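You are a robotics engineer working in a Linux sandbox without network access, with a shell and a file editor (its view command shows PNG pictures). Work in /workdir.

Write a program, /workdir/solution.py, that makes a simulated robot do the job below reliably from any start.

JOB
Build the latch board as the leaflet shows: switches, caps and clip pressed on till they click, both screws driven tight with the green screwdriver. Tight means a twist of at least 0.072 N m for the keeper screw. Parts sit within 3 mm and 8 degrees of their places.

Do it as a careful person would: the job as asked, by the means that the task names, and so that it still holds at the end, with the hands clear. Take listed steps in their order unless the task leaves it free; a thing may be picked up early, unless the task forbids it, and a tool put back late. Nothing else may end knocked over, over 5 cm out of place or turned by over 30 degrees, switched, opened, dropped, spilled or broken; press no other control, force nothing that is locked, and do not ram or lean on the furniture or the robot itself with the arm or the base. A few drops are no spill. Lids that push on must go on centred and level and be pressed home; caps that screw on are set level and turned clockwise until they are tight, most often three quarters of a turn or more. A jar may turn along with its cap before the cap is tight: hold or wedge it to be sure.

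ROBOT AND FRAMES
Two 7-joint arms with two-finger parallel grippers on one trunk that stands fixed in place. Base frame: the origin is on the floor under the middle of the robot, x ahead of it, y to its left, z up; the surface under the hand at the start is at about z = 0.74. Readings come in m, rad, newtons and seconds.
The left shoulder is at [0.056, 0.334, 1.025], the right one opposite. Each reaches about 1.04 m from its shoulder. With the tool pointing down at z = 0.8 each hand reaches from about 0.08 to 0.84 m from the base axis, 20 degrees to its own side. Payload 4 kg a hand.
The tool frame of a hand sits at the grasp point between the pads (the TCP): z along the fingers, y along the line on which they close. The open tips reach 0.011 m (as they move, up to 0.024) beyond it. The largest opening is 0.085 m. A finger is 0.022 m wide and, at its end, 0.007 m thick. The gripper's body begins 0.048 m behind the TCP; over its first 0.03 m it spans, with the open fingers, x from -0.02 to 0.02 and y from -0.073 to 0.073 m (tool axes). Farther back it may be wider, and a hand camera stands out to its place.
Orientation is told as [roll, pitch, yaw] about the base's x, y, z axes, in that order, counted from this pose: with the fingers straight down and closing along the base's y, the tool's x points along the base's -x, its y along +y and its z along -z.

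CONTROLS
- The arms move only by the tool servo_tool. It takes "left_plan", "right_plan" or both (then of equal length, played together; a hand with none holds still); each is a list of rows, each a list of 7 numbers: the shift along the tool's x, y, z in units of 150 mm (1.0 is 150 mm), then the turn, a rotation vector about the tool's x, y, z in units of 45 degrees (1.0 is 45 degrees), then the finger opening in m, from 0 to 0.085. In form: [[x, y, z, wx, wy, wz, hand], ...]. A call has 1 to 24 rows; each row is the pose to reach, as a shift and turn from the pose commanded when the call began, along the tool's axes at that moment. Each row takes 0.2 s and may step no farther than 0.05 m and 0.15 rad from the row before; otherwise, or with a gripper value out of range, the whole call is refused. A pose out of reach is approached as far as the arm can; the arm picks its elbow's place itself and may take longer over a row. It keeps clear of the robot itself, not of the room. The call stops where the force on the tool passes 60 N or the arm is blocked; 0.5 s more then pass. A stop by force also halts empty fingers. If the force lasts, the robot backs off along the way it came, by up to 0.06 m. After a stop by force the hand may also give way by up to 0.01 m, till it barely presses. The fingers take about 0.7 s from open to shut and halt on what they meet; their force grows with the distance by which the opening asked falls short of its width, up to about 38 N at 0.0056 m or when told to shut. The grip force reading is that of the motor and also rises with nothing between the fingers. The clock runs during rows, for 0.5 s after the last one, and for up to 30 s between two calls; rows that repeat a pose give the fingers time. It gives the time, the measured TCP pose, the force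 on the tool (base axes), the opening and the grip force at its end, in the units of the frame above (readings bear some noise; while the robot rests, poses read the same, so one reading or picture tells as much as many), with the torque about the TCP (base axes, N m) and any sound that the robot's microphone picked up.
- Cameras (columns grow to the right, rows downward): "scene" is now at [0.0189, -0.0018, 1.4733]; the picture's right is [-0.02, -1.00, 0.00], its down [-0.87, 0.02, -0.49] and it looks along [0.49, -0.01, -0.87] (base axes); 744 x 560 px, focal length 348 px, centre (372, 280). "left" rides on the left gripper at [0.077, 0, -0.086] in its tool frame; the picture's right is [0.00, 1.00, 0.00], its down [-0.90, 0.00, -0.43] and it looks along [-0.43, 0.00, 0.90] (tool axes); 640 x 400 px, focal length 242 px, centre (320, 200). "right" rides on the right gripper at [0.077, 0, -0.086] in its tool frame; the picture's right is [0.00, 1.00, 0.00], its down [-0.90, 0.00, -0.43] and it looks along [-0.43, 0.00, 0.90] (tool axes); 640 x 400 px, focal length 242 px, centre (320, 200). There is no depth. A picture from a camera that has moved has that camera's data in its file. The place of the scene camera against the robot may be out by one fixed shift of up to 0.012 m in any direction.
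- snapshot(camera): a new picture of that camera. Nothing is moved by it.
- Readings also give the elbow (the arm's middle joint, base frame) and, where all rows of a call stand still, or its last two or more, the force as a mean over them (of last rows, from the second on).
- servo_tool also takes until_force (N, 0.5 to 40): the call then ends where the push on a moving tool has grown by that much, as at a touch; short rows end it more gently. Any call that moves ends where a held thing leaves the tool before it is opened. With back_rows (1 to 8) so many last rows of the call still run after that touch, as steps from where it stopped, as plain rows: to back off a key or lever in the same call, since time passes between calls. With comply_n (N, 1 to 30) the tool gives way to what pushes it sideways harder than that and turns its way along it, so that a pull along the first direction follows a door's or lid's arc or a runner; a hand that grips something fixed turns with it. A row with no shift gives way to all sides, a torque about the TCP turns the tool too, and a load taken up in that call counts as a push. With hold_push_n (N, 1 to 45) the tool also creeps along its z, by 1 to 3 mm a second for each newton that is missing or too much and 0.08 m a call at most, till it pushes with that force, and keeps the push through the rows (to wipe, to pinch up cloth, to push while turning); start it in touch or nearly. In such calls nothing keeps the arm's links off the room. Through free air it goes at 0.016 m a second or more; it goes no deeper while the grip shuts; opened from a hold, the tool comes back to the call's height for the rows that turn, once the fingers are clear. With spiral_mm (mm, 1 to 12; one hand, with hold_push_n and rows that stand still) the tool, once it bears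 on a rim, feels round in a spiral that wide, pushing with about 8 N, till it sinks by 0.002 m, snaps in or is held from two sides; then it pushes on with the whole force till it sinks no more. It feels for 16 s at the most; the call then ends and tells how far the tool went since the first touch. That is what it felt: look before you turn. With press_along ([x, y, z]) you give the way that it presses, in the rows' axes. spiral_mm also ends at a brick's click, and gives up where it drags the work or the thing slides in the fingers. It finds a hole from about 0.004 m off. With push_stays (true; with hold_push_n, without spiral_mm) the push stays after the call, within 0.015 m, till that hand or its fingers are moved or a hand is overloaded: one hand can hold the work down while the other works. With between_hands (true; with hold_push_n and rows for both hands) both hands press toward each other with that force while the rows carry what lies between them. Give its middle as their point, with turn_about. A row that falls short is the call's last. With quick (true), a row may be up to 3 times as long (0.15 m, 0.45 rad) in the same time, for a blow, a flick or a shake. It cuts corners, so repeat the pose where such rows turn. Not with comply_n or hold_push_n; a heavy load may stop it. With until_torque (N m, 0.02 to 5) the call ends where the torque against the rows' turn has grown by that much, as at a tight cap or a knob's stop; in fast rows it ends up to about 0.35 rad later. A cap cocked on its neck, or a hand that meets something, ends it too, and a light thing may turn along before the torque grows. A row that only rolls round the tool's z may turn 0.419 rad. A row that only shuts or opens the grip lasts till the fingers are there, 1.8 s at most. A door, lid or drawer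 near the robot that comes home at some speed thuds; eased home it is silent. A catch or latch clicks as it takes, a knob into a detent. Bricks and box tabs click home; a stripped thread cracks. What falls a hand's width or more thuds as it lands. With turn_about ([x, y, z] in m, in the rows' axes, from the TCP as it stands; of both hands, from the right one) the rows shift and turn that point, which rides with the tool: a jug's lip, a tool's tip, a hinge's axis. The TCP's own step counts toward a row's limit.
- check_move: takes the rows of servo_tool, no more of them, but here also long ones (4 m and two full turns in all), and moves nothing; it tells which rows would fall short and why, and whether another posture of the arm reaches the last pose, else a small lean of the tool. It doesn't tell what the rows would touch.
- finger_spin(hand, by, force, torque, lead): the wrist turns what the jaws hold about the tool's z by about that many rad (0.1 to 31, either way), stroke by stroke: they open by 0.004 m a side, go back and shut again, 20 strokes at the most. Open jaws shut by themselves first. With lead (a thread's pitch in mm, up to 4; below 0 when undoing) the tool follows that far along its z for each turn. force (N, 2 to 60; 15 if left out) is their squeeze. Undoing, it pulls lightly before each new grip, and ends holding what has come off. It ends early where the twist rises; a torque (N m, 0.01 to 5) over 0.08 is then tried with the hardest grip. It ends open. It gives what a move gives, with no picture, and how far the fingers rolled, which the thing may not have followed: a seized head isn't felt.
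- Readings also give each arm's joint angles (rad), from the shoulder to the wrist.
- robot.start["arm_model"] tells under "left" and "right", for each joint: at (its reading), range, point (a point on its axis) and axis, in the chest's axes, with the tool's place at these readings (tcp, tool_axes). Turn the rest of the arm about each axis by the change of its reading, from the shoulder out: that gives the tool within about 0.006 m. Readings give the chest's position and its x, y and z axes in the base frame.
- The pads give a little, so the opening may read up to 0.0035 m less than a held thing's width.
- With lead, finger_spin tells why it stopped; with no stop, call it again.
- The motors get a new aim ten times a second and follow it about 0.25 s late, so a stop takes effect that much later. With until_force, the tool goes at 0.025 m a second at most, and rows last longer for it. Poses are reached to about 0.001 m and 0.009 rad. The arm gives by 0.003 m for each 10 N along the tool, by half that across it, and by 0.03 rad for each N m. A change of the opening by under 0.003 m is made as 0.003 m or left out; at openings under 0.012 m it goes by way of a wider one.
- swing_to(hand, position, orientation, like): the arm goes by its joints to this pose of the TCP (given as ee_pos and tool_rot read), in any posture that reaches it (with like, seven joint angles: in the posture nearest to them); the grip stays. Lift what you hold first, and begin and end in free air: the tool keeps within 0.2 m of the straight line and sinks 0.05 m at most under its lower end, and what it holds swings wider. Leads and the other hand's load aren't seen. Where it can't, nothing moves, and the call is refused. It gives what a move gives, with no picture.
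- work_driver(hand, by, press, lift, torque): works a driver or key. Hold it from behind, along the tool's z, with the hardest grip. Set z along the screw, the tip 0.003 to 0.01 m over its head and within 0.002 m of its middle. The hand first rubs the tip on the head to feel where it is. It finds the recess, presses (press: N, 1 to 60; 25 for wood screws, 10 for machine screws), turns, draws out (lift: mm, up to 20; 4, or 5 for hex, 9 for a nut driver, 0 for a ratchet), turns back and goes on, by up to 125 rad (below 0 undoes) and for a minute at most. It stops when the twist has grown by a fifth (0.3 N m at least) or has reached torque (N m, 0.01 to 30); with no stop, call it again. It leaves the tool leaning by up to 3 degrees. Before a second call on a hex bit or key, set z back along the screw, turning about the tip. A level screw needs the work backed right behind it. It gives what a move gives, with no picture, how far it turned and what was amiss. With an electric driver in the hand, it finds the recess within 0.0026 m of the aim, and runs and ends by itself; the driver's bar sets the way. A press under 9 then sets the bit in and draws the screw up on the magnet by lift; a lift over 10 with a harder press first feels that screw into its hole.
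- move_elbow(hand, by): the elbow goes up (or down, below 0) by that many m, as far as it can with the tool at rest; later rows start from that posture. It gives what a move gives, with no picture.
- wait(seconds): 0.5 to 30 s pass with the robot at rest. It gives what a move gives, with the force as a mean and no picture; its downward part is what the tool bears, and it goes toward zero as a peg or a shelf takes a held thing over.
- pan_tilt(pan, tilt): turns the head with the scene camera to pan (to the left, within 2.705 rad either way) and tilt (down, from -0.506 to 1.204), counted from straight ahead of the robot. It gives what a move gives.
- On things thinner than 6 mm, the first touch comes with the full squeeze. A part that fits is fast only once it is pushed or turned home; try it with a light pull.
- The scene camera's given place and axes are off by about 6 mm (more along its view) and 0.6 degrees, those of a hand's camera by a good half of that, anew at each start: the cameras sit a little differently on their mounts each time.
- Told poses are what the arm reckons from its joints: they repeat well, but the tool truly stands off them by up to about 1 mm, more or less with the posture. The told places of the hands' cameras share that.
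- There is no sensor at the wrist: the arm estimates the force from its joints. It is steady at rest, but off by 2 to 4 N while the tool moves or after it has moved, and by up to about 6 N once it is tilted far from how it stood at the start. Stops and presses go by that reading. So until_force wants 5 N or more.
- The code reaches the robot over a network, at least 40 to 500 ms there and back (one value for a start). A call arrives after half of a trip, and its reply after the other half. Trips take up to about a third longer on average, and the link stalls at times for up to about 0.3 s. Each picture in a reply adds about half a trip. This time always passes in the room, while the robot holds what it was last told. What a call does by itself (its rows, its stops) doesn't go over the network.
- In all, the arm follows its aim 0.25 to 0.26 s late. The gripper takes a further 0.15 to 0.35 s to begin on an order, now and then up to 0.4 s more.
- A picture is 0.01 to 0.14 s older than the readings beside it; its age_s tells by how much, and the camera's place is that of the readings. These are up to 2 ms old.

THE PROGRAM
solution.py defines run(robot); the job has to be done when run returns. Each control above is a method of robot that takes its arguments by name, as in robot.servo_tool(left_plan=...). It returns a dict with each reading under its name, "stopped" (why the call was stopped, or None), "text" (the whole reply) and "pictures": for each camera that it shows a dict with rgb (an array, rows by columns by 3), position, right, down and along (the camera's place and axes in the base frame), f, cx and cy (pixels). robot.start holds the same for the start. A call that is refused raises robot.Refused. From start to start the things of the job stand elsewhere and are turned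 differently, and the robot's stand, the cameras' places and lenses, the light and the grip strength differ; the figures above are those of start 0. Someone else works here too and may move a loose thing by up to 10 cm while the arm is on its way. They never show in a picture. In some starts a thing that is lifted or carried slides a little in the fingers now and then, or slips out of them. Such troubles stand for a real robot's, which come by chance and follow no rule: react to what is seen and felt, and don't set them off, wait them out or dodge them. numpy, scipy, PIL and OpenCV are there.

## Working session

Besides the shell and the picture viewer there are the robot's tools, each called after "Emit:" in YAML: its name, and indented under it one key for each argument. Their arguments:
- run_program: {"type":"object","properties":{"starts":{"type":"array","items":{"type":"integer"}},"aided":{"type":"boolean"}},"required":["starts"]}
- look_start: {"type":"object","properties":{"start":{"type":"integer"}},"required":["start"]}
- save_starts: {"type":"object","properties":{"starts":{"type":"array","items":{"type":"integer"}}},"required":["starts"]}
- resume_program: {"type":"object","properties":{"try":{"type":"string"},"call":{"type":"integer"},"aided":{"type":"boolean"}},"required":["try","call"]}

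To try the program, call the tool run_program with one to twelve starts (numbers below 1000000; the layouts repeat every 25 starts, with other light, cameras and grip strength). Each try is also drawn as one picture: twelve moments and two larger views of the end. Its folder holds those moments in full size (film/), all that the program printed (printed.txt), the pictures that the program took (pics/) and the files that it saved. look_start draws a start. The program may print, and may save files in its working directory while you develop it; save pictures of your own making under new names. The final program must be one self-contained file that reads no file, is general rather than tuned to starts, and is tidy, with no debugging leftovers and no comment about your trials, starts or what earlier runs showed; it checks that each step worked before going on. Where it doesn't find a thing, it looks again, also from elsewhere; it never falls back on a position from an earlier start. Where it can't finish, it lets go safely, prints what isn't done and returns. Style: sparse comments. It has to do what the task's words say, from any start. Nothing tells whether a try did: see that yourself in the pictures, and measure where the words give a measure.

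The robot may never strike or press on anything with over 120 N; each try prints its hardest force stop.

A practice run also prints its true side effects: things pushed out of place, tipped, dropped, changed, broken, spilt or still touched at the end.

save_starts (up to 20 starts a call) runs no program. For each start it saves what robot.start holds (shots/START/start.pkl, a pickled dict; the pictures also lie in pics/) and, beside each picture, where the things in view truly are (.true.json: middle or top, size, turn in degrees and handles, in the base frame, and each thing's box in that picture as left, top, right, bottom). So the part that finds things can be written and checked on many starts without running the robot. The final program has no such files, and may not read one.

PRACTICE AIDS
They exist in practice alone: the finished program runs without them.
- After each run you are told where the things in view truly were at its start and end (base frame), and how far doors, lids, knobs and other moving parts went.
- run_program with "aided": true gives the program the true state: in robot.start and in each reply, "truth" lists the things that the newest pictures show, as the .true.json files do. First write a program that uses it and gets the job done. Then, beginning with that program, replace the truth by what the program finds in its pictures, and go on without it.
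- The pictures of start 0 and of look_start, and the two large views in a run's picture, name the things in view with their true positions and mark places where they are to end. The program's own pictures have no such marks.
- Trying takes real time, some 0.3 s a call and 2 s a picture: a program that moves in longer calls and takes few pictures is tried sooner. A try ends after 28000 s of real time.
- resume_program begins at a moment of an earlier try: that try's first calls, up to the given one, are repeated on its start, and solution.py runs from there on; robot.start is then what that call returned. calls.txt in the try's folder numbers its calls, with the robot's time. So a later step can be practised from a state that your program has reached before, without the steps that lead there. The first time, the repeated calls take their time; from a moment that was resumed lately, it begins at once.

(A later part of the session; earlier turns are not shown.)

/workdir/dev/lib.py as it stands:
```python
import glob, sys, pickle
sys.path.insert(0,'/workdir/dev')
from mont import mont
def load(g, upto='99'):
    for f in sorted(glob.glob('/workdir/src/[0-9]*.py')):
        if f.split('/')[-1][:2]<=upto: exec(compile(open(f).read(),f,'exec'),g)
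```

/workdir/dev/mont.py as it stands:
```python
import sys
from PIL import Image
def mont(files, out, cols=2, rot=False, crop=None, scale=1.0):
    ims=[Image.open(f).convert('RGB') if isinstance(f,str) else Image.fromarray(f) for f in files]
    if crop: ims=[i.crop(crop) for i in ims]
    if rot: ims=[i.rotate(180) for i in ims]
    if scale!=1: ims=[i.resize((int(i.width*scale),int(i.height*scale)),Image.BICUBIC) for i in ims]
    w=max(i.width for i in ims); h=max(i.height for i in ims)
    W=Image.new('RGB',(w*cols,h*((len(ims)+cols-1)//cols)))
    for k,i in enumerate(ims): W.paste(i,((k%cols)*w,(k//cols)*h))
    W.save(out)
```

```bash
cd /workdir && cat src/90_driver.py
```

```text
# ---------------------------------------------------------------- driving the screws

TIP = np.array([108, 0, 0]) * MM
STROKE = 1.5 * np.pi
MOST_LEAN = 15 * DEG
FLATS = 30.4 * MM
BEHIND = [pose([-0.047, 0, 0], np.c_[s * EY, s * EZ, EX]) for s in (1, -1)]
NECK = pose([-0.006, 0, 0.002], np.c_[EX, -EY, -EZ])
AFTER, BESIDE = (0, 0, -0.075), (0.04, 0, -0.05)


def exchange(giver):
    """Where the driver passes between the hand at its neck and the hand behind it."""
    x, z = unit([0, giver.side, -1]), unit([0, giver.side, 1])
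    return pose([0.5, 0, 0.86], np.c_[x, np.cross(z, x), z])


def stance(arm, place, tip):
    """How the hand stands as a stroke begins at this place, and its lean, which is no more than the reach asks."""
    across = np.cross(-EZ, unit((place - arm.shoulder) * [1, 1, 0]))
    for lean in np.arange(0, 25, 0.5) * DEG:
        R = rot(across * lean) @ DOWN
        reach, _, _, twist = arm.posture(pose(place + 0.012 * EZ - R @ tip, R))
        if reach < 0.712:
            break
    return R @ rot(-EZ * (twist + STROKE / 2 + 0.2)), lean


def strip(view, T, along, across):
    """The colours on a grid (mm) along the driver's axis and across it, and the direction across."""
    side = unit(np.cross(T[:3, 0], view.eye - T[:3, 3]))
    uv = view.pixels(apply(T, np.outer(along, EX) * MM)[:, None] + np.outer(across, side) * MM).astype(np.float32)
    return cv2.remap(view.rgb, uv[..., 0], uv[..., 1], cv2.INTER_LINEAR), side


def centre_bit(views, T):
    """Corrects the driver's pose in the hand by where its black bit shows from three sides."""
    across, rows, offsets, lengths = np.arange(-10, 10.1, 0.25), [], [], []
    for view in views:
        colours, side = strip(view, T, np.arange(97, 120, 0.25), across)
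        grey = colours.mean(2)
        behind, black = np.percentile(grey, [50, 2])
        if black > 0.6 * behind:
            return T
        dark = np.clip(2 * (behind - grey) / (behind - black) - 0.5, 0, 1)
        rows.append([*side[:2], 1])
        offsets.append(dark.sum(0) @ across / dark.sum() * MM)
        lengths.append((dark.sum() / 16 / 5.6 - 8.8) * MM)
    tip, aside = apply(T, TIP), np.linalg.solve(rows, offsets) * [1, 1, 0]
    return shifted(pose(R=rot(np.cross(tip, aside) / (tip @ tip))) @ T, T[:3, 0] * np.mean(lengths))


def shaft_score(view, T):
    """How well a pose suits the shiny shaft, which looks alike all along and unlike what lies beside it."""
    across, score = np.arange(-6, 6.1, 0.25), 0
    logs = np.log(strip(view, T, np.arange(100, 48, -2), across)[0] + 8)
    s = cv2.GaussianBlur(np.dstack([logs.mean(2) / 2, logs[..., ::2] - logs[..., 1:2]]), (0, 0), 0.1, sigmaY=0.75)
    change = np.sqrt(np.mean(np.sum((s[2:] - s[:-2]) ** 2, 2), 0)) + 1e-6
    for out in (across - 2.9, -across - 2.9):
        step = np.linalg.norm(s[:, np.abs(out - 0.55) < 0.55].mean(1) - s[:, np.abs(out + 0.55) < 0.55].mean(1), axis=1)
        score += np.log(change[np.abs(out - 0.8) < 0.8].mean() / change[np.abs(out + 0.8) < 0.8].mean())
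        score += 3 * np.mean(step / (step + 0.08))
    return score


def head_lean(views, P):
    """How far the head of a screw that has not caught in its thread stands aside from this pose."""
    steps = sorted(itertools.product(np.arange(-4.5, 5, 1.5), repeat=2), key=np.linalg.norm)[:37]
    fits = [fit(HEAD, P @ at(*step), views, slack([1, 1, 0.3], 0.01), reaches=(2, 1.5, 1.5)) for step in steps]
    T, found = max(fits, key=lambda f: f[1])
    return (T - P)[:3, 3] * [1, 1, 0] * (found > fits[0][1] + 0.14)


class Job(Fitter):
    """Adds the work with the screwdriver."""

    def __init__(self, robot):
        super().__init__(robot)
        self.driver_home = None

    def fit_driver(self, arm, views, others, freedom):
        """Finds the driver in a hand from views that are given in that hand's frame."""
        starts = [turn(EY, pitch * DEG) @ arm.load.T for pitch in (0, -3, 3, -7, 7, -12, 12, -18, 18)]
        starts += [arm.load.T @ at(x, 0) for x in (-5, 5)]
        T, found = max((fit(DRIVER, T, views, freedom, others=others, reaches=(8, 6, 4, 3, 2, 1.5), about=np.zeros(3))
                        for T in starts), key=lambda f: f[1])
        if found < 0.3:
            raise Trouble("the screwdriver does not show where the hand should hold it")
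        arm.load.T = T

    def measure_driver(self, arm):
        views = [a.look().seen_from(arm.T) for a in self.arms]
        hands = [(gripper(a.opening), inv(arm.T) @ a.T) for a in self.arms]
        self.fit_driver(arm, views, hands, slack([3, 0.5, 3], [0.5, 3, 0.5]))

    def true_up(self, arm):
        """Measures the tip from three sides with the other hand's camera, so that the camera's errors cancel."""
        views = []
        for twist in np.copysign(2 * np.pi / 3, arm.twist) * np.array([1, 0, -1]):
            arm.roll(twist - arm.twist)
            views.append(self.other(arm).look().seen_from(arm.T))
        self.fit_driver(arm, views, [(gripper(arm.opening), np.eye(4))], slack([2, 1, 2], [1.5, 2, 0.5]))
        arm.load.T = centre_bit(views, centre_bit(views, arm.load.T))

    def meet(self, giver):
        """Brings the driver to the exchange, and the other hand before it. Gives that hand's grasp."""
        taker, back = self.other(giver), giver.wields
        D = exchange(taker if back else giver)
        self.travel(giver, D @ inv(giver.load.T))
        G = NECK if back else min(BEHIND, key=lambda G: taker.strain(D @ G))
        self.travel(taker, D @ G @ pose(BESIDE if back else AFTER), 0.055, alone=False)
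        return G

    def seize(self, arm, tries):
        """Shuts the hand on the handle, rolled on till the pads lie on its flats. Gives the turn that undoes that."""
        start, step, widths = arm.T, -np.copysign(np.pi / 8, arm.twist), []
        while True:
            k = len(widths) if len(widths) < tries else int(np.argmin(widths))
            arm.through(start @ turn(EZ, k * step), rest=1)
            arm.play([start @ turn(EZ, k * step)] * 5, 0.0)
            if arm.opening < FLATS or k < len(widths) or tries == 1:
                return turn(EZ, -k * step)
            widths.append(arm.opening)
            arm.set_grip(0.05)

    def hand_over(self, giver):
        """Passes the driver from a grip at its neck to one from behind, or back."""
        taker, back, G = self.other(giver), giver.wields, self.meet(giver)
        self.measure_driver(giver)
        D = giver.T @ giver.load.T
        taker.through(D @ G @ pose([0, 0, -0.04]), D @ G, step=0.005, rest=1, until_force=10)
        if not taker.is_at(D @ G, 0.006):
            taker.through(taker.T @ pose([0, 0, -0.07]))
            raise Trouble("the second hand met the screwdriver too soon")
        roll = self.seize(taker, 1 if back else 8)
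        if not 0.02 < taker.opening < 0.04:
            taker.set_grip(0.055)
            taker.through(taker.T @ pose([0, 0, -0.07]))
            raise Trouble("the second hand did not close on the screwdriver")
        held = inv(taker.T @ roll) @ D
        held[1, 3] = 0
        giver.load, taker.load, taker.width = None, Part(SCREWDRIVER, 0, held, 1), taker.opening
        giver.set_grip(0.055)
        giver.through(giver.T @ pose([0, 0, -0.03]), giver.T @ pose(AFTER if back else BESIDE), rest=1)
        self.measure_driver(taker)

    def put_driver_down(self):
        for arm in self.arms:
            if arm.wields:
                self.hand_over(arm)
        for arm in self.arms:
            if arm.load and arm.strain(self.driver_home @ inv(arm.load.T)) < 0.9:
                self.lay_down(arm, self.driver_home, 0)
            elif arm.load:
                self.set_aside(arm)

    def fetch_driver(self, arm):
        """Gets the driver into this hand, held from behind, and measures its tip."""
        if arm.wields:
            self.meet(arm)
        else:
            self.put_driver_down()
            giver = self.other(arm)
            self.take(SCREWDRIVER, [exchange(giver)], giver)
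            self.measure_hold(giver, giver.look())
            self.hand_over(giver)
        self.true_up(arm)
        if np.hypot(*apply(arm.load.T, TIP)[:2]) > 0.01:
            self.hand_over(arm)
            raise Trouble("the screwdriver sat askew in the hand")

    def spot_driver(self):
        self.lose(self.find(SCREWDRIVER, self.bench.board[:3, 3])[0])
        return self.find(SCREWDRIVER, self.bench.board[:3, 3])[0]

    def mark_driver(self):
        self.driver_home = self.spot_driver().T

    def return_driver(self):
        self.put_driver_down()
        for _ in range(3):
            driver, home = self.spot_driver(), self.driver_home
            if dist(driver.place, apply(home, SCREWDRIVER.middle)) < 0.02 and driver.T[:3, 0] @ home[:3, 0] > np.cos(12 * DEG):
                return
            self.lay_down(self.take(SCREWDRIVER, [home]).arm, home, 0)
        raise Trouble("the screwdriver would not stay in its place")

    def head(self, seat):
        return apply(self.bench.board @ seat.local, EZ * 4.2 * MM)

    def aim(self, arm, seat, R):
        """Measures the board from two sides of a screw, and corrects the hand's camera by the difference. Gives the views."""
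        tip, views, tools, heads = apply(arm.load.T, TIP), [], [], []
        for side in (R @ rot(EZ * np.pi), R):
            self.travel(arm, pose(self.head(seat) + EZ * 0.012 - side @ tip, side))
            views.append(arm.look())
            tools.append(arm.T)
        drivers = [(DRIVER, T @ arm.load.T) for T in tools]
        if self.riding(views, drivers) is not None:
            self.put_driver_down()
            self.settle_board()
            raise Trouble("the board had ridden up on its fixture")
        for some in (views, views[1:]):
            if max(self.measure_board(some, self.head(seat), drivers) for _ in range(2)) < 0.3:
                raise Trouble("the board does not show where it should lie")
            heads.append(self.head(seat))
        arm.mount = pose(R=rot(np.cross((heads[1] - heads[0]) @ R, tip) / (tip @ tip))) @ arm.mount
        for view, T in zip(views, tools):
            view.T = T @ arm.mount
        self.measure_board(views, self.head(seat), drivers)
        return views

    def line_up(self, arm, seat, R):
        """Measures the board and the shaft afresh. Gives the hand's pose with the tip on the head."""
        view = arm.look()
        self.measure_board([view], self.head(seat), [(DRIVER, arm.T @ arm.load.T)])
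        poses = [turn(EX, a * DEG) @ arm.load.T for a in np.arange(-2.4, 2.41, 0.06)]
        arm.load.T = max(poses, key=functools.partial(shaft_score, view.seen_from(arm.T)))
        return pose(self.head(seat) - R @ apply(arm.load.T, TIP), R)

    def sunk(self, arm, seat):
        """How far the tip stands below where the head began. If it has gone past the head, it is taken out."""
        tip = apply(arm.T @ arm.load.T, TIP) - self.head(seat)
        if -tip[2] > seat.sunk + 3 * MM:
            seat.sunk, seat.misses = seat.sunk + MM, seat.misses + 1
            arm.through(shifted(arm.T, unit(tip * [1, 1, 0]) * 3 * MM + EZ * 3 * MM), step=MM, until_force=10)
            arm.through(arm.T @ pose([0, 0, tip[2] - 0.01]), step=3 * MM)
            raise Trouble("the screwdriver slid off the screw")
        return -tip[2]

    def twirl(self, arm, angle, step, torque, drag=0 * EZ):
        """Turns the driver about its tip while pressing; tells whether the twist came up to this torque."""
        start, tip = arm.T, pose(apply(arm.load.T, TIP))
        poses = [shifted(start @ tip @ turn(EZ, a) @ inv(tip), drag * np.clip(a - 1, 0, 1))
                 for a in np.arange(0, angle + step / 2, step)]
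        return "torque grew" in arm.play(poses, hold_push_n=10, until_torque=torque)["text"]

    def withdraw(self, arm, seat):
        """Eases the tip out of a tight screw. If the board rises with it, it is set down and the tip wiggled."""
        start, board = arm.T, self.bench.board
        far = apply(board, seat.local[:3, 3] * [-1, 1, 0])
        for wiggle in (0, 0.04, 0.1):
            arm.play([shifted(start @ turn(EZ, -wiggle * (k % 2)), EZ * 0.3 * MM * min(k, 20)) for k in range(23)])
            others = self.on_board() + [(DRIVER, arm.T @ arm.load.T)]
            T, _ = fit(BOARD, board, [arm.look()], slack([1.5, 1.5, 0.2], [0.5, 2, 0.5]), board[:3, :3], others, about=far)
            if (T @ seat.local - board @ seat.local)[2, 3] < 2.2 * MM:
                break
            arm.through(start, step=MM, until_force=10)

    def wielder(self, seat):
        """The arm for a screw: the same for both, unless it would have to lean too far."""
        def lean(arm, x):
            return stance(arm, apply(self.bench.board, seat.local[:3, 3] * [x, 1, 1]), 0.162 * EZ)[1]
        arm = min(self.arms, key=lambda a: max(lean(a, 1), lean(a, -1)) - DEG * a.wields)
        return arm if lean(arm, 1) < MOST_LEAN + DEG * arm.wields else self.other(arm)

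    def drive(self, seat):
        """Turns a screw in, stroke by stroke, till it stalls three times running."""
        if seat.misses > 1:
            self.put_driver_down()
            self.install(seat)
            seat.misses = 0
        arm, heights, stalled = self.wielder(seat), [], False
        self.fetch_driver(arm)
        R = stance(arm, self.head(seat), apply(arm.load.T, TIP))[0]
        views = self.aim(arm, seat, R)
        lean = head_lean(views, self.bench.board @ seat.local)
        while len(heights) < 4 or min(heights[-3:]) < min(heights[:-3]) - 0.3 * MM:
            T = shifted(self.line_up(arm, seat, R), lean)
            for _ in range(2):
                arm.through(shifted(T, EZ * 0.004), rest=2)
            arm.feel_down(shifted(T, -EZ * (seat.sunk + 4 * MM)), 5)
            self.sunk(arm, seat)
            stopped = self.twirl(arm, STROKE, 0.14, 0.3, -lean)
            tight = stopped and all(self.twirl(arm, 0.8, 0.08, 0.22) for _ in range(2))
            depth, lean = self.sunk(arm, seat), 0 * lean
            seat.sunk = max(seat.sunk, depth)
            heights.append(arm.T[2, 3])
            if stopped:
                self.withdraw(arm, seat)
            else:
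                arm.rise(0.004, step=MM)
            arm.rise(T[2, 3] + 0.012 - arm.T[2, 3])
            if tight and (depth > 6.5 * MM or stalled):
                return arm.rise(0.02)
            stalled = tight
            arm.roll(0.4 - (angle_about(T[:3, 0], arm.T[:3, 0], T[:3, 2]) + 0.4) % (2 * np.pi))
        raise Trouble("the screw does not follow the screwdriver")

    def finish(self):
        """Puts away what the hands hold, and parks them."""
        with contextlib.suppress(Trouble):
            self.insist(self.put_driver_down if self.driver_home is not None else self.recover, tries=3)
        for arm in self.arms:
            with contextlib.suppress(Trouble):
                self.insist(self.park, arm, tries=3)


def run(robot):
    job = Job(robot)
    steps = ([("find the board and the parts", job.survey)]
             + [(f"seat the {seat.kind.name}", functools.partial(job.install, seat)) for seat in job.seats]
             + [("find the screwdriver", job.mark_driver)]
             + [("drive a screw tight", functools.partial(job.drive, seat)) for seat in job.seats[-2:]]
             + [("put the screwdriver back", job.return_driver), ("see that the board lies flat", job.settle_board),
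                ("see that the spring is still in its pocket", functools.partial(job.install, job.seats[-4]))])
    try:
        while steps:
            job.insist(steps[0][1])
            steps.pop(0)
    except Trouble:
        print("not done:", ", ".join(name for name, _ in steps))
    job.finish()
```

```bash
cd /workdir && cat src/60_bench.py src/30_models.py src/20_fit.py
```

```text
# ---------------------------------------------------------------- the bench

CORNER, CELL, CELLS = np.array([0.24, -0.75]), 0.003, (260, 500)
CREDIBLE = 0.66


class Relief:
    """The height of whatever stands on the table, mm by mm."""

    def __init__(self, heights, things):
        self.fine = cv2.resize(heights, None, fx=CELL / MM, fy=CELL / MM, interpolation=cv2.INTER_NEAREST)
        solids = [(apply(T, solid.corners), margin) for shape, T, margin in things for solid in shape.solids]
        for corners, margin in solids:
            hull = cv2.convexHull(np.stack(self.index(corners)[::-1], 1).astype(np.int32))
            u, v, w, h = np.array(cv2.boundingRect(hull)) + [-4, -4, 8, 8]
            patch = self.fine[max(v, 0):v + h, max(u, 0):u + w]
            mask = cv2.fillConvexPoly(np.zeros(patch.shape, np.uint8), hull - [max(u, 0), max(v, 0)], 1)
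            np.maximum(patch, corners[:, 2].max() * grown(mask, margin), out=patch)
        self.coarse = cv2.dilate(self.fine, np.ones((9, 9), np.uint8)) + 2 * MM

    def index(self, points):
        index = ((points[..., :2] - CORNER + CELL / 2) / MM).astype(int)
        return tuple(np.clip(index[..., k], 0, n - 1) for k, n in enumerate(self.fine.shape))

    def room(self, T, opening, load=None):
        """How far the hand, with the points of its load, may sink from this pose."""
        ends, rest = gripper_skin(int(round(min(opening, WIDE) / MM)))
        ends, rest = apply(T, ends), apply(T, rest if load is None else np.vstack([rest, load]))
        return min((ends[:, 2] - self.fine[self.index(ends)]).min(), (rest[:, 2] - self.coarse[self.index(rest)]).min())


class Bench:
    """What is known of the table: the board, the loose and the seated parts, and what else is in the way."""

    def __init__(self):
        self.cells = np.dstack([*(np.indices(CELLS) * CELL + CORNER[:, None, None]), np.full(CELLS, TABLE)])
        self.board, self.fixture, self.tape = None, None, -1.0
        self.loose, self.seated, self.failed = [], [], []
        self.big = self.clutter = np.zeros(CELLS, bool)
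        self.heights = np.full(CELLS, TABLE, np.float32)

    def cell(self, points):
        index = np.rint((points[..., :2] - CORNER) / CELL).astype(int)
        return tuple(np.clip(index[..., k], 0, n - 1) for k, n in enumerate(CELLS))

    def footprint(self, shape, T, margin):
        mask = np.zeros(CELLS, np.uint8)
        for solid in shape.solids:
            cv2.fillConvexPoly(mask, cv2.convexHull(np.stack(self.cell(apply(T, solid.corners))[::-1], 1).astype(np.int32)), 1)
        return grown(mask, margin)

    def chart(self, views, tumbled=()):
        """Takes stock of the table from views all over it."""
        seen, bare, yellow = (np.zeros(CELLS, bool) for _ in range(3))
        for view in views:
            uv = view.pixels(self.cells)
            shown = view.shows(uv) & (np.linalg.norm(self.cells - view.eye, axis=2) < 0.45)
            u, v = np.rint(uv[shown]).astype(int).T
            seen |= shown
            bare[shown] |= ~view.taken[v, u]
            yellow[shown] |= tinted(view, "yellow")[v, u]
        taken, yellow = seen & ~bare, yellow & ~bare
        bulky = ndimage.binary_opening(ndimage.binary_fill_holes(taken & ~grown(yellow)), np.ones((17, 17)))
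        if self.board is None:
            self.find_board(views, bulky)
            self.find_bounds(bulky, yellow)
        taken &= np.abs(apply(inv(self.fixture), self.cells)[..., 0] - self.tape) > 0.014
        self.clutter, self.loose = taken & ~self.footprint(FIXTURE, self.fixture, 3) & ~grown(self.big, 2), []
        self.take_in([part for view in views for kind in KINDS for part in self.spot(view, kind, any_rest=kind in tumbled)])

    def find_bounds(self, bulky, yellow):
        """Notes the tape, the leaflet's stand and other big things."""
        local = apply(inv(self.fixture), self.cells)
        counts, edges = np.histogram(local[yellow][:, 0], np.arange(-0.8, -0.2, CELL))
        if counts.max() * CELL > 0.25:
            self.tape = float(np.mean(edges[:-1][counts > counts.max() / 2])) + CELL / 2
        behind = np.cumsum(np.maximum.accumulate(bulky & (local[..., 1] > 0.11), 0), 0)
        self.big = (bulky & ~self.footprint(FIXTURE, self.fixture, 3)) | (behind > 0)
        stand = np.minimum(2.1 * CELL * ndimage.maximum_filter(behind, 5), 0.3)
        self.heights = np.float32(TABLE + np.maximum(stand, 0.045 * (self.big & (behind == 0))))

    def find_board(self, views, bulky):
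        labels, count = ndimage.label(bulky)
        fits = []
        for label in range(1, count + 1):
            centre, size, angle = cv2.minAreaRect(self.cells[labels == label][:, :2].astype(np.float32) / MM)
            if abs(max(size) - 258) + abs(min(size) - 122) < 60:
                start = at(*centre, TABLE / MM + 10, angle + 90 * (size[0] < size[1]))
                near = sorted(views, key=lambda v: dist(v.ground(v.centre, TABLE), start[:3, 3]))[:4]
                for half in (0, np.pi):
                    T, _ = fit(FIXTURE, start @ turn(EZ, half), near, slack([4, 4, 0.1], [0.01, 0.01, 2]))
                    fits.append(fit(BOARD, T, near, slack([3, 3, 0.3], [0.02, 0.02, 1])) + (T,))
        if not any(found > 0.3 for _, found, _ in fits):
            raise Trouble("the board was not found")
        self.board, _, self.fixture = max(fits, key=lambda f: f[1])

    def spot(self, view, kind, near=None, within=1.0, any_rest=False):
        """The loose parts of this kind that a view shows on this side of the tape."""
        if not hasattr(view, "table"):
            view.table = view.ground(np.dstack(np.indices(view.blind.shape)[::-1]), TABLE)
            covers = [view.cover(shape, T) for shape, T, _ in self.mounted()]
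            view.hidden = grown(np.any(covers + [self.big[self.cell(view.table)]], 0))
        hidden = view.hidden
        if kind is KEEPER_BAR:
            hidden = hidden | (np.abs(apply(inv(self.fixture), view.table)[..., 0] - self.tape) < 0.011)
        if kind is SCREWDRIVER:
            parts = driver_sightings(view, self.big[self.cell(view.table)])
        else:
            parts = sightings(view, kind, hidden, near, within, any_rest)
        return [p for p in parts if p.score > CREDIBLE and self.ours(p.place)]

    def take_in(self, parts):
        """Notes the best reading of each thing seen, in place of what was thought to lie there."""
        kept = []
        for part in sorted(parts, key=lambda p: -p.score - p.kind.radius):
            if not any(self.clash(part, other) for other in kept):
                kept.append(part)
                self.sweep(part.kind.shape, part.T)
        self.loose = [old for old in self.loose if not any(self.clash(old, part) for part in kept)] + kept

    def sweep(self, shape, T):
        self.clutter = self.clutter & ~self.footprint(shape, T, 3)

    def forget(self, part):
        """Counts what was taken for a part as clutter."""
        self.loose.remove(part)
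        self.clutter = self.clutter | self.footprint(part.kind.shape, part.T, 0)

    @staticmethod
    def clash(a, b):
        """Whether two readings rule each other out. There is only one screwdriver."""
        if a.kind is b.kind is SCREWDRIVER:
            return True
        return dist(a.place, b.place) < (0.6 * a.kind.radius + 0.002 if a.kind is b.kind else 0.007) or any(
            q.kind.shape.depth(apply(inv(q.T), p.place)) > -MM for p, q in ((a, b), (b, a)))

    def unexplained(self, kind):
        """Where things lie that no view has made out, those nearest in size to this kind first."""
        labels, count = ndimage.label(self.clutter, np.ones((3, 3)))
        spots = [self.cells[labels == label] for label in range(1, count + 1)]
        spots = [s for s in spots if len(s) > 1 and self.ours(s.mean(0)) and 0.3 < s[0, 0] < 0.92 and s[0, 1] > -0.55]
        return [s.mean(0) for s in sorted(spots, key=lambda s: abs(np.log(dist(s.min(0), s.max(0)) / (2 * kind.radius))))]

    def ours(self, place):
        return apply(inv(self.fixture), place)[0] > self.tape - 0.035

    def mounted(self):
        return [(FIXTURE, self.fixture, 1), (BOARD, self.board, 0)] + [
            (shape, self.board @ local, 0) for shape, local in self.seated]

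    def relief(self, without=None, clutter=True):
        clutter = ndimage.binary_opening(self.clutter, np.ones((2, 2))) & clutter
        return Relief(np.maximum(self.heights, np.float32(TABLE + 0.02) * clutter),
                      self.mounted() + [(p.kind.shape, p.T, 2) for p in self.loose if p is not without])

    def free_spot(self, kind, without=None):
        """A place within easy reach of both arms with room all round it."""
        taken = self.relief(without).fine[1::3, 1::3] > TABLE + MM
        room = np.minimum(ndimage.distance_transform_edt(~taken) * CELL, kind.radius + 0.06)
        x, y = self.cells[..., 0], self.cells[..., 1]
        beyond = np.maximum(np.hypot(x - 0.056, np.abs(y) + 0.334) - 0.69, 0)
        merit = room - 0.1 * np.hypot(1.5 * (x - 0.47), y) - 2 * beyond - (x < 0.34)
        return self.cells[np.unravel_index(np.argmax(merit), CELLS)]


# ---------------------------------------------------------------- the things of the job

def at(x, y, z=0, yaw=0):
    return pose(np.array([x, y, z]) * MM, rot(EZ * yaw * DEG))


def hole(x, y, r, z):
    return level(oval(x, y, r, 16), z), EZ


def band(x, r):
    loop = np.c_[np.full(24, x), oval(0, 0, r)]
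    return [(np.array([a, b]), unit((a + b) * [0, 1, 1])) for a, b in zip(loop, np.roll(loop, -1, 0))]


def board_shape():
    solids = [prism(rect(-104, 104, -46, 50, 4), -4, 0), box(69, 75, -3, 3, 0, 5)]
    marks = []
    for x in (-58, 0, 58):
        solids += [prism(oval(x + s * 11.1, 30 - s * 5.15, 1.25, 16), 0, 6.6) for s in (-1, 1)]
        marks += [(level(rect(x - 16.5 - w, x + 16.5 + w, 19.5 - w, 40.5 + w, 1.5 + w), 0.01), EZ) for w in (-0.7, 0.7)]
    for x in (-94, 94):
        solids.append(prism(oval(x, 30, 6.85), 0, 11))
        marks.append(hole(x, 30, 2.74, 11))
    solids += [prism(oval(x, y, 3), 0, 15) for x, y in POSTS]
    solids += [prism(oval(x, y, 1.4, 16), 0, 4.5) for x in (-53, 7) for y in (-5.8, 5.8)]
    solids += [box(69.2, 98.8, y, y + 3.1, 0, 4) for y in (-38.5, -24.6)]
    solids += [box(x, x + 3.1, -35.4, -24.6, 0, 4) for x in (69.2, 95.7)]
    shape = Shape(solids, marks)
    return shape.only((shape.points[:, 1] < 45 * MM) & (shape.points[:, 2] > -MM))


def bar_shape(beyond=-1):
    shape = Shape([prism(rect(-101, 101, -6.2, 6.2, 2.5), 0, 8)], [hole(x, 0, 2.65, 8) for x in (-94, 94)], 0.5 if beyond > 0 else 1)
    return shape.only(np.abs(shape.points[:, 0]) * (1.01 - np.abs(shape.along[:, 0]) ** 8) > beyond * MM)


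def slide_shape():
    solids = [prism(rect(-66, 66, -8, 8, 2), 0, 9)]
    for x in (-58.6, 51.7):
        barb = np.array([(3.3, -26), (11.3, -19.8), (11.3, -18.3), (3.3, -18.3)]) + [x, 0]
        solids += [box(x - 3.3, x + 3.3, -26, -8, 0, 9), prism(barb, 0, 9)]
    return Shape(solids, [(level(rect(x - 4.1, x + 4.1, -3.3, 3.3), 9), EZ) for x in (-45, 35)])


POSTS = [(-36, 0), (24, 0), (-45, -30), (35, -30)]
BAR_SEAT, BED = at(0, 30, 11), at(0, -1.9)
BOARD = board_shape()
FIXTURE = Shape([box(-129, 129, -61, 61, -10, -4)] + [prism(oval(x, 0, 4.5, 12), -4, -1, False) for x in (-122.5, 122.5)] + [
    box(*sorted((a * 90, a * 119)), *sorted((b * 35, b * 61)), -4, 3) for a in (-1, 1) for b in (-1, 1)], gap=3)
SWITCH = Shape([prism(rect(-14.6, 14.6, -8.6, 8.6, 1.5), 0, 10), box(-8.9, -6, -11.05, -8.6, 3.5, 6.5),
                box(14.6, 22.5, -4.4, -3.6, 2.8, 7.4), box(14.6, 22.5, 3.6, 4.4, 2.8, 7.4)],
               [hole(-11.1, 5.15, 1.4, 10), hole(11.1, -5.15, 1.4, 10)], 0.5)
LEVER = Shape([prism(oval(0, 0, 8, 32), 0, 8.8), box(-33, 0, -3.5, 3.5, 0, 8.8), box(-33, -26, 3.5, 16, 0, 8.8)],
              [hole(0, 0, 3.35, 8.8)], 0.5)
SLIDE = slide_shape()
CAP = Shape([lathe([(0, 7), (8.8, 7), (10, 5.8)], n=32)], gap=0.5)
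CLIP = Shape([box(-7, 7, -7, 7, 0, 9), box(-7, 7, 3.8, 7, 9, 18), box(-7, 7, -7, -3.8, 9, 18)], gap=0.5)
SPRING = Shape([lathe([(-11, 4.9), (11, 4.9)]).moved(turn(EY, np.pi / 2))], gap=0.5)
BAR, BAR_ENDS = bar_shape(), bar_shape(20)
SCREW = Shape([lathe([(-16, 1.9), (0, 1.9)], n=16), lathe([(0, 4), (3.2, 4), (4.2, 3)])], gap=0.4)
HEAD = Shape(SCREW.solids[1:], gap=0.4)
DRIVER = Shape([lathe(profile).moved(turn(EY, np.pi / 2)) for profile in (
    [(-95.5, 4), (-92, 10.1), (-87, 14.6), (-80, 16.2), (-42, 16), (-28, 14.6), (-16, 12.2)],
    [(-16, 12.2), (0, 12.8), (6, 11.6), (9, 5.5)], [(9, 2.8), (103, 2.8), (108, 0.9)])],
    band(-79, 16.3) + band(-18, 12.7) + band(92, 2.9))


# ---------------------------------------------------------------- the gripper (tool axes)

DOWN = np.diag([-1.0, 1.0, -1.0])
CAMERA = pose([0.0766, 0, -0.0861], rot(-0.4445 * EY) @ rot(np.pi / 2 * EZ))
WIDE = 0.085
PAD = 0.011


def tip_depth(opening):
    """How far the fingertips reach beyond the TCP."""
    return np.sqrt(0.0575 ** 2 - (opening / 2 - 0.0057) ** 2) - 0.033


@functools.lru_cache(None)
def gripper_shape(mm):
    y, z = mm / 2 + 0.14, tip_depth(mm * MM) / MM
    solids = [lathe([(-350, 46), (-143, 46)], n=12), lathe([(-143, 38), (-72, 38)], n=12),
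              box(0, 78, -48, 48, -180, -143), box(55, 100, -23, 23, -120, -74), box(-20, 20, -32, 32, -72, -47)]
    for s in (-1, 1):
        for rings in ([(z - 37.5, 11, y, y + 6.5), (z, 11, y, y + 6.5)],
                      [(z - 38, 8, y + 5, y + 19), (z - 12, 7.5, y + 5, y + 14), (z - 3, 6, y + 5, y + 8)],
                      [(-72, 20, 5, y + 12), (z - 50, 19.5, y + 3, y + 19), (z - 38, 15, y + 5, y + 15)],
                      [(-74, 14, 30, 62 + y / 5), (z - 46, 13.5, y + 18, y + 35)]):
            solids.append(Solid([level(rect(-x, x, *sorted((s * a, s * b))), h) for h, x, a, b in rings]))
    return Shape(solids, gap=3)


def gripper(opening):
    return gripper_shape(int(round(np.clip(opening, 0, WIDE) / MM)))


@functools.lru_cache(None)
def gripper_skin(mm):
    """Close points on the fingers' ends, and sparse ones on the rest."""
    solids = gripper_shape(mm).solids
    ends = np.vstack([s.skin(2 * MM) for s in solids[5:7] + solids[9:11]])
    cut = tip_depth(mm * MM) - 0.022
    rest = np.vstack([s.skin(0.008) for s in solids])
    return ends[ends[:, 2] > cut], rest[rest[:, 2] <= cut]


def pad_lines(opening):
    """The edges of the pads that the hand's camera sees."""
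    y, z = opening / MM / 2 + 0.14, tip_depth(opening) / MM
    lines = [((8, 0, 0), (-8, 0, 0)), ((-11, 0, -5), (-11, 0, -36.5)), ((11, 0.6, -3.67), (11, 5.8, -3.67)),
             ((11, 6.42, -4), (11, 6.42, -12)), ((11, 1.4, -4), (11, 1.4, -36.5)), ((11, 2, -37.5), (11, 4.5, -37.5)),
             ((-11, 0.3, -37.5), (-11, 1.5, -37.5))]
    return Lines([(np.array(line) + [0, y, z]) * [1, s, 1] for line in lines for s in (-1, 1)])


def fit_mount(shots):
    """The camera's pose on the hand and the share of edges found, from (view, pad lines) pairs in the tool's frame."""
    views, shapes = (list(k) for k in zip(*shots))
    eye, across = CAMERA[:3, 3], CAMERA[:3, :3]
    starts = [pose(across @ step * 4 * MM) for step in itertools.product(range(-2, 3), range(-2, 3), np.arange(-3, 4, 1.5))]
    rough = [fit(shapes, T, views, slack(3, 0.01), reaches=(6, 6, 4, 3, 2, 1.5), about=eye) for T in starts]
    T, found = fit(shapes, max(rough, key=lambda r: r[1])[0], views, slack(3, 0.15), reaches=(2, 1.5, 1.5), about=eye)
    return inv(T) @ CAMERA, found


# ---------------------------------------------------------------- pictures and model fitting

class View:
    """A picture with its camera's pose. `blind` masks the pixels that the robot covers."""

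    def __init__(self, picture, T=None):
        axes = np.array([picture[k] for k in ("right", "down", "along")], float).T
        self.T = pose(picture["position"], Rotation.from_matrix(axes).as_matrix()) if T is None else T
        self.f, self.centre = picture["f"], np.array([picture["cx"], picture["cy"]]) - 0.5
        self.rgb = np.asarray(picture["rgb"], np.float32)[..., :3]
        self.blind = np.zeros(self.rgb.shape[:2], np.uint8)
        smooth = cv2.GaussianBlur(self.rgb, (0, 0), 0.6)
        self.slopes = [cv2.Sobel(smooth, -1, *d, ksize=3, scale=1 / 8) for d in ((1, 0), (0, 1))]
        self.grain = max(float(np.median(np.linalg.norm(self.slopes[0], axis=2))), 0.3)

    @property
    def eye(self):
        return self.T[:3, 3]

    def seen_from(self, frame):
        self.T = inv(frame) @ self.T
        return self

    def pixels(self, points):
        local = apply(inv(self.T), points)
        return local[..., :2] / np.maximum(local[..., 2:], 0.005) * self.f + self.centre

    def ground(self, uv, z):
        uv = np.asarray(uv, float)
        rays = np.concatenate([(uv - self.centre) / self.f, np.ones_like(uv[..., :1])], -1) @ self.T[:3, :3].T
        return self.eye + rays * (z - self.eye[2]) / np.minimum(rays[..., 2:], -1e-3)

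    def shows(self, uv):
        h, w = self.blind.shape
        u, v = np.rint(np.clip(uv[..., 0], 0, w - 1)).astype(int), np.rint(np.clip(uv[..., 1], 0, h - 1)).astype(int)
        return (u > 1) & (u < w - 2) & (v > 1) & (v < h - 2) & (self.blind[v, u] == 0)

    def paint(self, solid, T, canvas):
        uv = np.clip(self.pixels(apply(T, solid.corners)), -4000, 4000)
        cv2.fillConvexPoly(canvas, cv2.convexHull(np.rint(uv * 16).astype(np.int32)), 1, cv2.LINE_8, 4)

    def cover(self, shape, T):
        """The shape's silhouette."""
        canvas = np.zeros(self.blind.shape, np.uint8)
        for solid in shape.solids:
            self.paint(solid, T, canvas)
        return canvas

    def edge_near(self, uv, normal, reach):
        """How far along each normal the nearest clear edge lies, and how clear it is (0 to 1)."""
        steps = np.arange(-reach - 0.5, reach + 0.75, 0.5)
        at = (uv[:, None] + steps[:, None] * normal[:, None]).astype(np.float32)
        gx, gy = (cv2.remap(s, at[..., 0], at[..., 1], cv2.INTER_LINEAR) for s in self.slopes)
        nx, ny = normal[:, 0, None, None], normal[:, 1, None, None]
        across, aslant = np.linalg.norm(gx * nx + gy * ny, axis=2), np.linalg.norm(gx * ny - gy * nx, axis=2)
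        left, mid, right = across[:, :-2], across[:, 1:-1], across[:, 2:]
        clear = np.clip(mid - aslant[:, 1:-1] - 1.5 * self.grain, 0, None)
        clear = clear / (clear + 4 * self.grain) * ((mid >= left) & (mid > right))
        k = np.arange(len(uv)), np.argmax(clear * np.exp(-0.5 * (steps[1:-1] / reach) ** 2), 1)
        fine = 0.25 * (right[k] - left[k]) / np.maximum(2 * mid[k] - left[k] - right[k], 1e-6)
        return steps[1:-1][k[1]] + np.clip(fine, -0.5, 0.5), clear[k]


def visible_edges(shape, T, view, others=()):
    index = shape.outline(apply(inv(T), view.eye))
    points = apply(T, shape.points[index])
    keep = view.shows(view.pixels(points))
    for other, where in others:
        if keep.any():
            keep[keep] = ~other.hides(apply(inv(where), view.eye), apply(inv(where), points[keep]))
    return index[keep]


def edge_terms(shape, T, view, index, reach):
    """Misfit (px) and weight of each edge point, and how a shift of the point changes the misfit."""
    points = apply(T, shape.points[index])
    uv = view.pixels(points)
    way = view.pixels(points + 0.1 * MM * shape.along[index] @ T[:3, :3].T) - uv
    normal = unit(way[:, ::-1] * [1, -1])
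    offset, clear = view.edge_near(uv, normal, reach)
    depth = (points - view.eye) @ view.T[:3, 2]
    pull = np.c_[normal * view.f, -np.sum(normal * (uv - view.centre), 1)] / depth[:, None] @ view.T[:3, :3].T
    return points, offset, clear, pull, np.minimum(np.linalg.norm(way, axis=1) * 10, 2)


def fit(shape, T, views, slack, axes=np.eye(3), others=(), reaches=(6, 4, 3, 2, 1.5, 1.5), about=None):
    """Moves a shape (or one shape for each view) till its edges lie on those in the views.

    slack: how far it may go along (m) and turn about (rad) the given axes. Returns the pose and the
    share of its edges that were found.
    """
    start, state, found = T, np.zeros(6), 0.0
    shapes = shape if isinstance(shape, list) else [shape] * len(views)
    about = apply(T, shapes[0].corners.mean(0)) if about is None else about
    for k, reach in enumerate(reaches):
        if k % 2 == 0:
            shown = [visible_edges(s, T, view, others) for s, view in zip(shapes, views)]
        terms = [edge_terms(s, T, view, index, reach) for s, view, index in zip(shapes, views, shown) if len(index)]
        if not terms:
            return start, 0.0
        points, offset, clear, pull, length = (np.concatenate(t) for t in zip(*terms))
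        J = np.c_[pull @ axes, np.cross(points - about, pull) @ axes] * slack
        step = np.zeros(6)
        for _ in range(4):
            weight = clear * length / (1 + ((offset - J @ step) / (0.3 * reach)) ** 2) ** 2
            step = np.linalg.solve((J.T * weight) @ J + np.eye(6), (J.T * weight) @ offset - state)
        state += step
        shift, spin = axes @ (state * slack)[:3], axes @ (state * slack)[3:]
        T = pose(about + shift, rot(spin)) @ pose(-about) @ start
        found = float(np.average(clear * np.exp(-0.5 * ((offset - J @ step) / 0.7) ** 2), weights=length))
    return T, found


def slack(shift, turn_deg):
    return np.r_[np.broadcast_to(shift, 3) * MM, np.broadcast_to(turn_deg, 3) * DEG]


def fit_from(steps, shape, T, views, slack, axes, sight, others=()):
    """A fit from this pose, unless one from a step (mm) aside is clearly better and lies off the line of sight."""
    first, *rest = [fit(shape, shifted(T, axes @ step * MM), views, slack, axes, others, (4, 3, 2, 2, 1.5))
                    for step in np.vstack([[0, 0, 0], steps])]
    return max([first] + [(P, found) for P, found in rest if found > first[1] + 0.05
                          and np.linalg.norm(np.cross((P - first[0])[:3, 3], sight)) > MM], key=lambda f: f[1])
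```

```bash
cd /workdir && cat dev/trace.py dev/vw.py /tmp/h7.py; ls runs/043_start108; sed -n 178,192p runs/043_start108/calls.txt | cut -c1-400
```

```text
# ---- development tracing
import re, pickle, traceback, time as _time
np.set_printoptions(precision=1, suppress=True, linewidth=220)
_LOG = open('log.txt', 'w'); _N = [0, 0, 0.0]; _DEPTH = [0]; _JOINTS = []; _JOB = []
def log(*a):
    print(f"{_N[0]:4d} {_N[2]:6.0f} " + ' ' * _DEPTH[0], *a, file=_LOG, flush=True)
def fmt(x):
    if isinstance(x, Arm): return x.name[0].upper()
    if isinstance(x, Kind): return x.name
    if isinstance(x, Seat): return f"<{x.kind.name} {x.local[0,3]*1000:.0f},{x.local[1,3]*1000:.0f}>"
    if isinstance(x, Part): return f"<{x.kind.name} r{x.rest} {x.place[:2]*1000} yaw{np.arctan2(*(x.T@inv(x.kind.rests[x.rest][0]))[1::-1,0])/DEG:.0f} s{x.score:.2f}>"
    if isinstance(x, Transfer): return f"<T {fmt(x.arm)} w{x.grip.width*1000:.0f}/{x.opening*1000:.0f} lean{np.arccos(min(1,-x.tool[2,2]))/DEG:.0f} roll{x.roll/DEG:.0f} st{x.arm.strain(x.tool):.1f} ->{x.rest} g{apply(inv(x.G),x.grip.point)*1000}>"
    if isinstance(x, View): return f"pic{getattr(x,'n','?')}"
    if isinstance(x, np.ndarray) and x.shape == (4, 4): return f"{x[:3,3]*1000}{rotvec(x)/DEG}"
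    if isinstance(x, np.ndarray) and x.shape == (3,): return f"{x*1000}"
    if isinstance(x, np.ndarray): return '..'
    if isinstance(x, (float, np.floating)): return f"{x:.3g}"
    if isinstance(x, (tuple, list)): return '(' + ' '.join(fmt(k) for k in x[:4]) + ')'
    if isinstance(x, (Bench, Shape, Hands, dict)): return ''
    return str(x)[:60]
_call = Link.call
def _traced_call(self, control, **k):
    r = _call(self, control, **k); _N[0] += 1; _N[2] = r.get('time', _N[2])
    if control == 'snapshot': return r
    _JOINTS.append((_N[0], {a: r[a] for a in r if 'joint angles' in a or 'ee_pos' in a or 'tool_rot' in a}))
    hand = k.get('hand') or ('left' if 'left_plan' in k else 'right')
    s = [re.sub(r'; the commanded pose.*', '', l).replace('the force on the tool changed by as much as was asked', 'FORCE') for l in r['text'].split('\n') if not re.match(r'(left|right)[_ ]|chest|head pan|time|stops so far|hardest', l)]
    o = {a: b for a, b in k.items() if 'plan' not in a and a not in ('press_along', 'turn_about', 'like', 'orientation', 'position')}
    if s or o or _VERBOSE: log('.', hand[0], len(k.get(hand + '_plan', [])), o or '', np.array(r[hand + '_ee_pos']) * 1000, 'F', np.array(r[hand + '_wrist_force']), f"Mz{r[hand+'_moment'][2]:.2f} w{r[hand+'_opening']*1000:.1f}", ' | '.join(s)[:260])
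    return r
Link.call = _traced_call; _VERBOSE = False
_look = Arm.look
_VIEWS = []
def _traced_look(self):
    v = _look(self); v.n = _N[0]; _VIEWS.append(dict(n=v.n, arm=self.name, T=self.T, cam=v.T, w=self.opening, f=v.f, centre=v.centre, mat=self.mat, load=self.load and (self.load.kind.name, self.load.T), board=_JOB[0].bench.board, truth=self.link.readings.get('truth'), jpg=cv2.imencode('.png', v.rgb.astype('u1'))[1])); _true_hold(self); return v
Arm.look = _traced_look
def _wrap(owner, name, after=None, before=True):
    f = owner[name] if isinstance(owner, dict) else getattr(owner, name)
    def g(*a, **k):
        if before: log(name, *[fmt(x) for x in a])
        pre = after(a, None, None) if after else None
        _DEPTH[0] += 1
        try: r = f(*a, **k)
        except Exception as e:
            _DEPTH[0] -= 1; log('!!', name, type(e).__name__, e); raise
        _DEPTH[0] -= 1
        if after: log('=', name, after(a, r, pre or 0))
        elif r is not None or not before: log('=', name, fmt(r))
        return r
    if isinstance(owner, dict): owner[name] = g
    else: setattr(owner, name, g)
def _hold(a, r, pre):
    if pre is None: return [a[1].load.T]
    k = a[1].load.kind
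    return f"{fmt(a[2])} ok {r} d{(apply(a[1].load.T,k.middle)-apply(pre[0],k.middle))*1000} r{rotvec(a[1].load.T@inv(pre[0]))/DEG}"
def _board(a, r, pre):
    b = a[0].bench.board
    if pre is None: return [b]
    return f"{fmt(a[1])} found {fmt(r)} d{(apply(b@inv(pre[0]),a[2])-a[2])*1000} r{rotvec(b@inv(pre[0]))/DEG}"
for _n in 'install take pick lay_down insert press shove recover regroup survey inspect lose fetch_driver return_driver drive hand_over thread_bar report set_aside search withdraw finish sound bed fish retrieve dislodge align_bar seize settle_board drag_bar'.split():
    if hasattr(Job, _n): _wrap(Job, _n)
for _n in 'approach find touch riding sunk twirl'.split(): _wrap(Job, _n, before=False)
_wrap(globals(), 'plan', before=False)
def _drv(a, r, pre):
    if pre is None: return [a[1].load.T]
    return f"found {fmt(r)} tip {apply(a[1].load.T,TIP)*1000} d{(apply(a[1].load.T,TIP)-apply(pre[0],TIP))*1000} r{rotvec(a[1].load.T@inv(pre[0]))/DEG}"
_wrap(Job, 'measure_driver', _drv, False); _wrap(Job, 'true_up', _drv, False); _wrap(Job, 'line_up', lambda a, r, pre: [0] if pre is None else f'tip {apply(a[1].load.T,TIP)*1000} head {a[0].head(a[2])*1000}', False)
def _ver(a, r, pre):
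    if pre is None: return [0]
    P = a[0].bench.board @ a[2].local
    return f"{fmt(a[1])} " + ('NONE' if r is None else f"{(apply(r,a[2].kind.middle)-apply(P,a[2].kind.middle))*1000} r{rotvec(r@inv(P))/DEG}")
_wrap(Job, 'verify', _ver, False)
_NAMES = {'clip': 'wire clip', 'cap': 'push cap', 'spring': 'spring', 'screw': 'keeper screw', 'black switch': 'black micro', 'red switch': 'red micro', 'grey switch': 'grey micro'}
def _true_hold(arm):
    if not arm.load or not arm.link.readings.get('truth'): return
    p = apply(arm.T @ arm.load.T, arm.load.kind.middle); n = _NAMES.get(arm.load.kind.name, arm.load.kind.name)
    c = [t for t in arm.link.readings['truth'] if n in t['name'] and 'centre' in t and dist(t['centre'], p) < 0.03]
    if c:
        t = min(c, key=lambda t: dist(t['centre'], p)); log('  truth in hand', (t['centre'] - p) @ arm.T[:3, :3] * 1000, 'tilt', t.get('tilt'))
_wrap(Job, 'measure_hold', _hold, False); _wrap(Job, 'measure_board', _board, False)
_wrap(Job, 'find_bar', lambda a, r, pre: [0] if pre is None else f"{fmt(a[1])} {fmt(inv(a[0].bench.board @ BAR_SEAT) @ r[0])} {r[1]:.2f}", False)
_wrap(globals(), 'plan_pinch', before=False); _wrap(globals(), 'head_lean', before=False)
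_wrap(globals(), 'centre_bit', lambda a, r, pre: [0] if pre is None else f'{apply(a[1],TIP)*1000} -> {apply(r,TIP)*1000}', False)
_HULLS = []
def _hull(a, r, pre):
    if pre is None: return [0]
    b = a[0].bench
    _HULLS.append(dict(views=[v.n for v in a[0].views], kind=a[0].kind.name, place=a[1], within=a[2], known=a[0]._also, board=b.board, fixture=b.fixture, tape=b.tape, big=b.big, heights=b.heights, seated=len(b.seated), loose=[(p.kind.name, p.rest, p.T) for p in b.loose]))
    pickle.dump(_HULLS, open('hulls.pkl', 'wb'))
    return 'NONE' if r is None else f"{len(r)} mid {r.mean(0)*1000} size {np.ptp(r,axis=0)*1000} low {r[:,2].min()*1000:.1f}"
_wrap(Stray, 'hull', _hull, False)
_sinit = Stray.__init__
def _traced_sinit(self, bench, kind, views, also=()): self._also = list(also); _sinit(self, bench, kind, views, also)
Stray.__init__ = _traced_sinit
def _spose(a, r, pre):
    if pre is None: return [0]
    k = a[0].kind; m = apply(r, k.middle); n = _NAMES.get(k.name, k.name)
    tr = [t for t in _JOB[0].link.readings.get('truth') or [] if n in t['name'] and 'centre' in t and dist(t['centre'], m) < 0.06]
    return f"{m*1000} tilt {np.arccos(np.clip(r[2,2],-1,1))/DEG:.0f} " + ' '.join(f"err {(m-t['centre'])*1000} true tilt {t.get('tilt')}" for t in tr)
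_wrap(Stray, 'pose', _spose, False)
_init = Job.__init__
def _traced_init(self, robot): _init(self, robot); _JOB.append(self)
Job.__init__ = _traced_init
_run = run
def run(robot):
    try: _run(robot)
    except Exception: log(traceback.format_exc()); print(traceback.format_exc()[-150:])
    finally: log('end'); pickle.dump(_JOINTS, open('joints.pkl', 'wb')); pickle.dump(_VIEWS, open('views.pkl', 'wb'))
import sys,pickle; sys.path.insert(0,'/workdir/dev')
import numpy as np, cv2, glob
from mont import mont
def views(run):
    d=glob.glob(f'/workdir/runs/{run}*')[0]
    return {v['n']:v for v in pickle.load(open(d+'/views.pkl','rb'))}
def rgb(v): return cv2.imdecode(v['jpg'],1)
def view(g,v,classify=True):
    pic=dict(rgb=rgb(v),f=v['f'],cx=v['centre'][0]+.5,cy=v['centre'][1]+.5,right=[1,0,0],down=[0,1,0],along=[0,0,1],position=[0,0,0])
    w=g['View'](pic,v['cam'])
    for s in g['gripper'](v['w']).solids[4:]: w.paint(s,v['T'],w.blind)
    w.blind=cv2.dilate(w.blind,np.ones((3,3),np.uint8)); w.opening=v['w']; w.tool=v['T']
    return g['classify'](w,v['mat']) if classify else w
if __name__=='__main__':
    # vw.py out cols crop scale run:n ...
    ims=[]
    for a in sys.argv[5:]:
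        r,ns=a.split(':'); V=views(r)
        for n in ns.split(','):
            n=int(n); k=max(m for m in V if m<=n); ims.append(rgb(V[k]))
    crop=eval(sys.argv[3])
    mont(ims,sys.argv[1],int(sys.argv[2]),crop=crop,scale=float(sys.argv[4]))
import sys; sys.path.insert(0,'dev')
from lib import *; load(globals())
from vw import *
ims=[]
run=sys.argv[1]; V=views(run)
for n in map(int,sys.argv[2].split(',')):
    v=V[max(k for k in V if k<=n)]; w=view(globals(),v,False); Pv=v['board']@at(*eval(sys.argv[3]))
    R=int(sys.argv[4]) if len(sys.argv)>4 else 66
    S=400/(2*R);c=w.pixels(Pv[:3,3]); im=cv2.getRectSubPix(rgb(v),(2*R,2*R),tuple(map(float,c)))
    im=cv2.resize(im,None,fx=S,fy=S,interpolation=cv2.INTER_CUBIC); cv2.putText(im,str(v['n']),(2,14),0,0.5,(255,0,0),1); ims.append(im)
mont(ims,'/tmp/a.png',4)
calls.txt
film
film.png
hulls.pkl
joints.pkl
log.txt
pics
printed.txt
solution.py
views.pkl
178 324.0 s servo_tool
179 326.6 s servo_tool
180 326.7 s snapshot
181 327.9 s servo_tool
182 329.5 s servo_tool
183 331.7 s servo_tool
184 332.7 s servo_tool
185 334.7 s servo_tool
186 335.7 s servo_tool
187 335.8 s snapshot
188 340.0 s servo_tool
189 342.6 s servo_tool
190 347.6 s servo_tool
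191 347.7 s snapshot
192 352.3 s servo_tool
```

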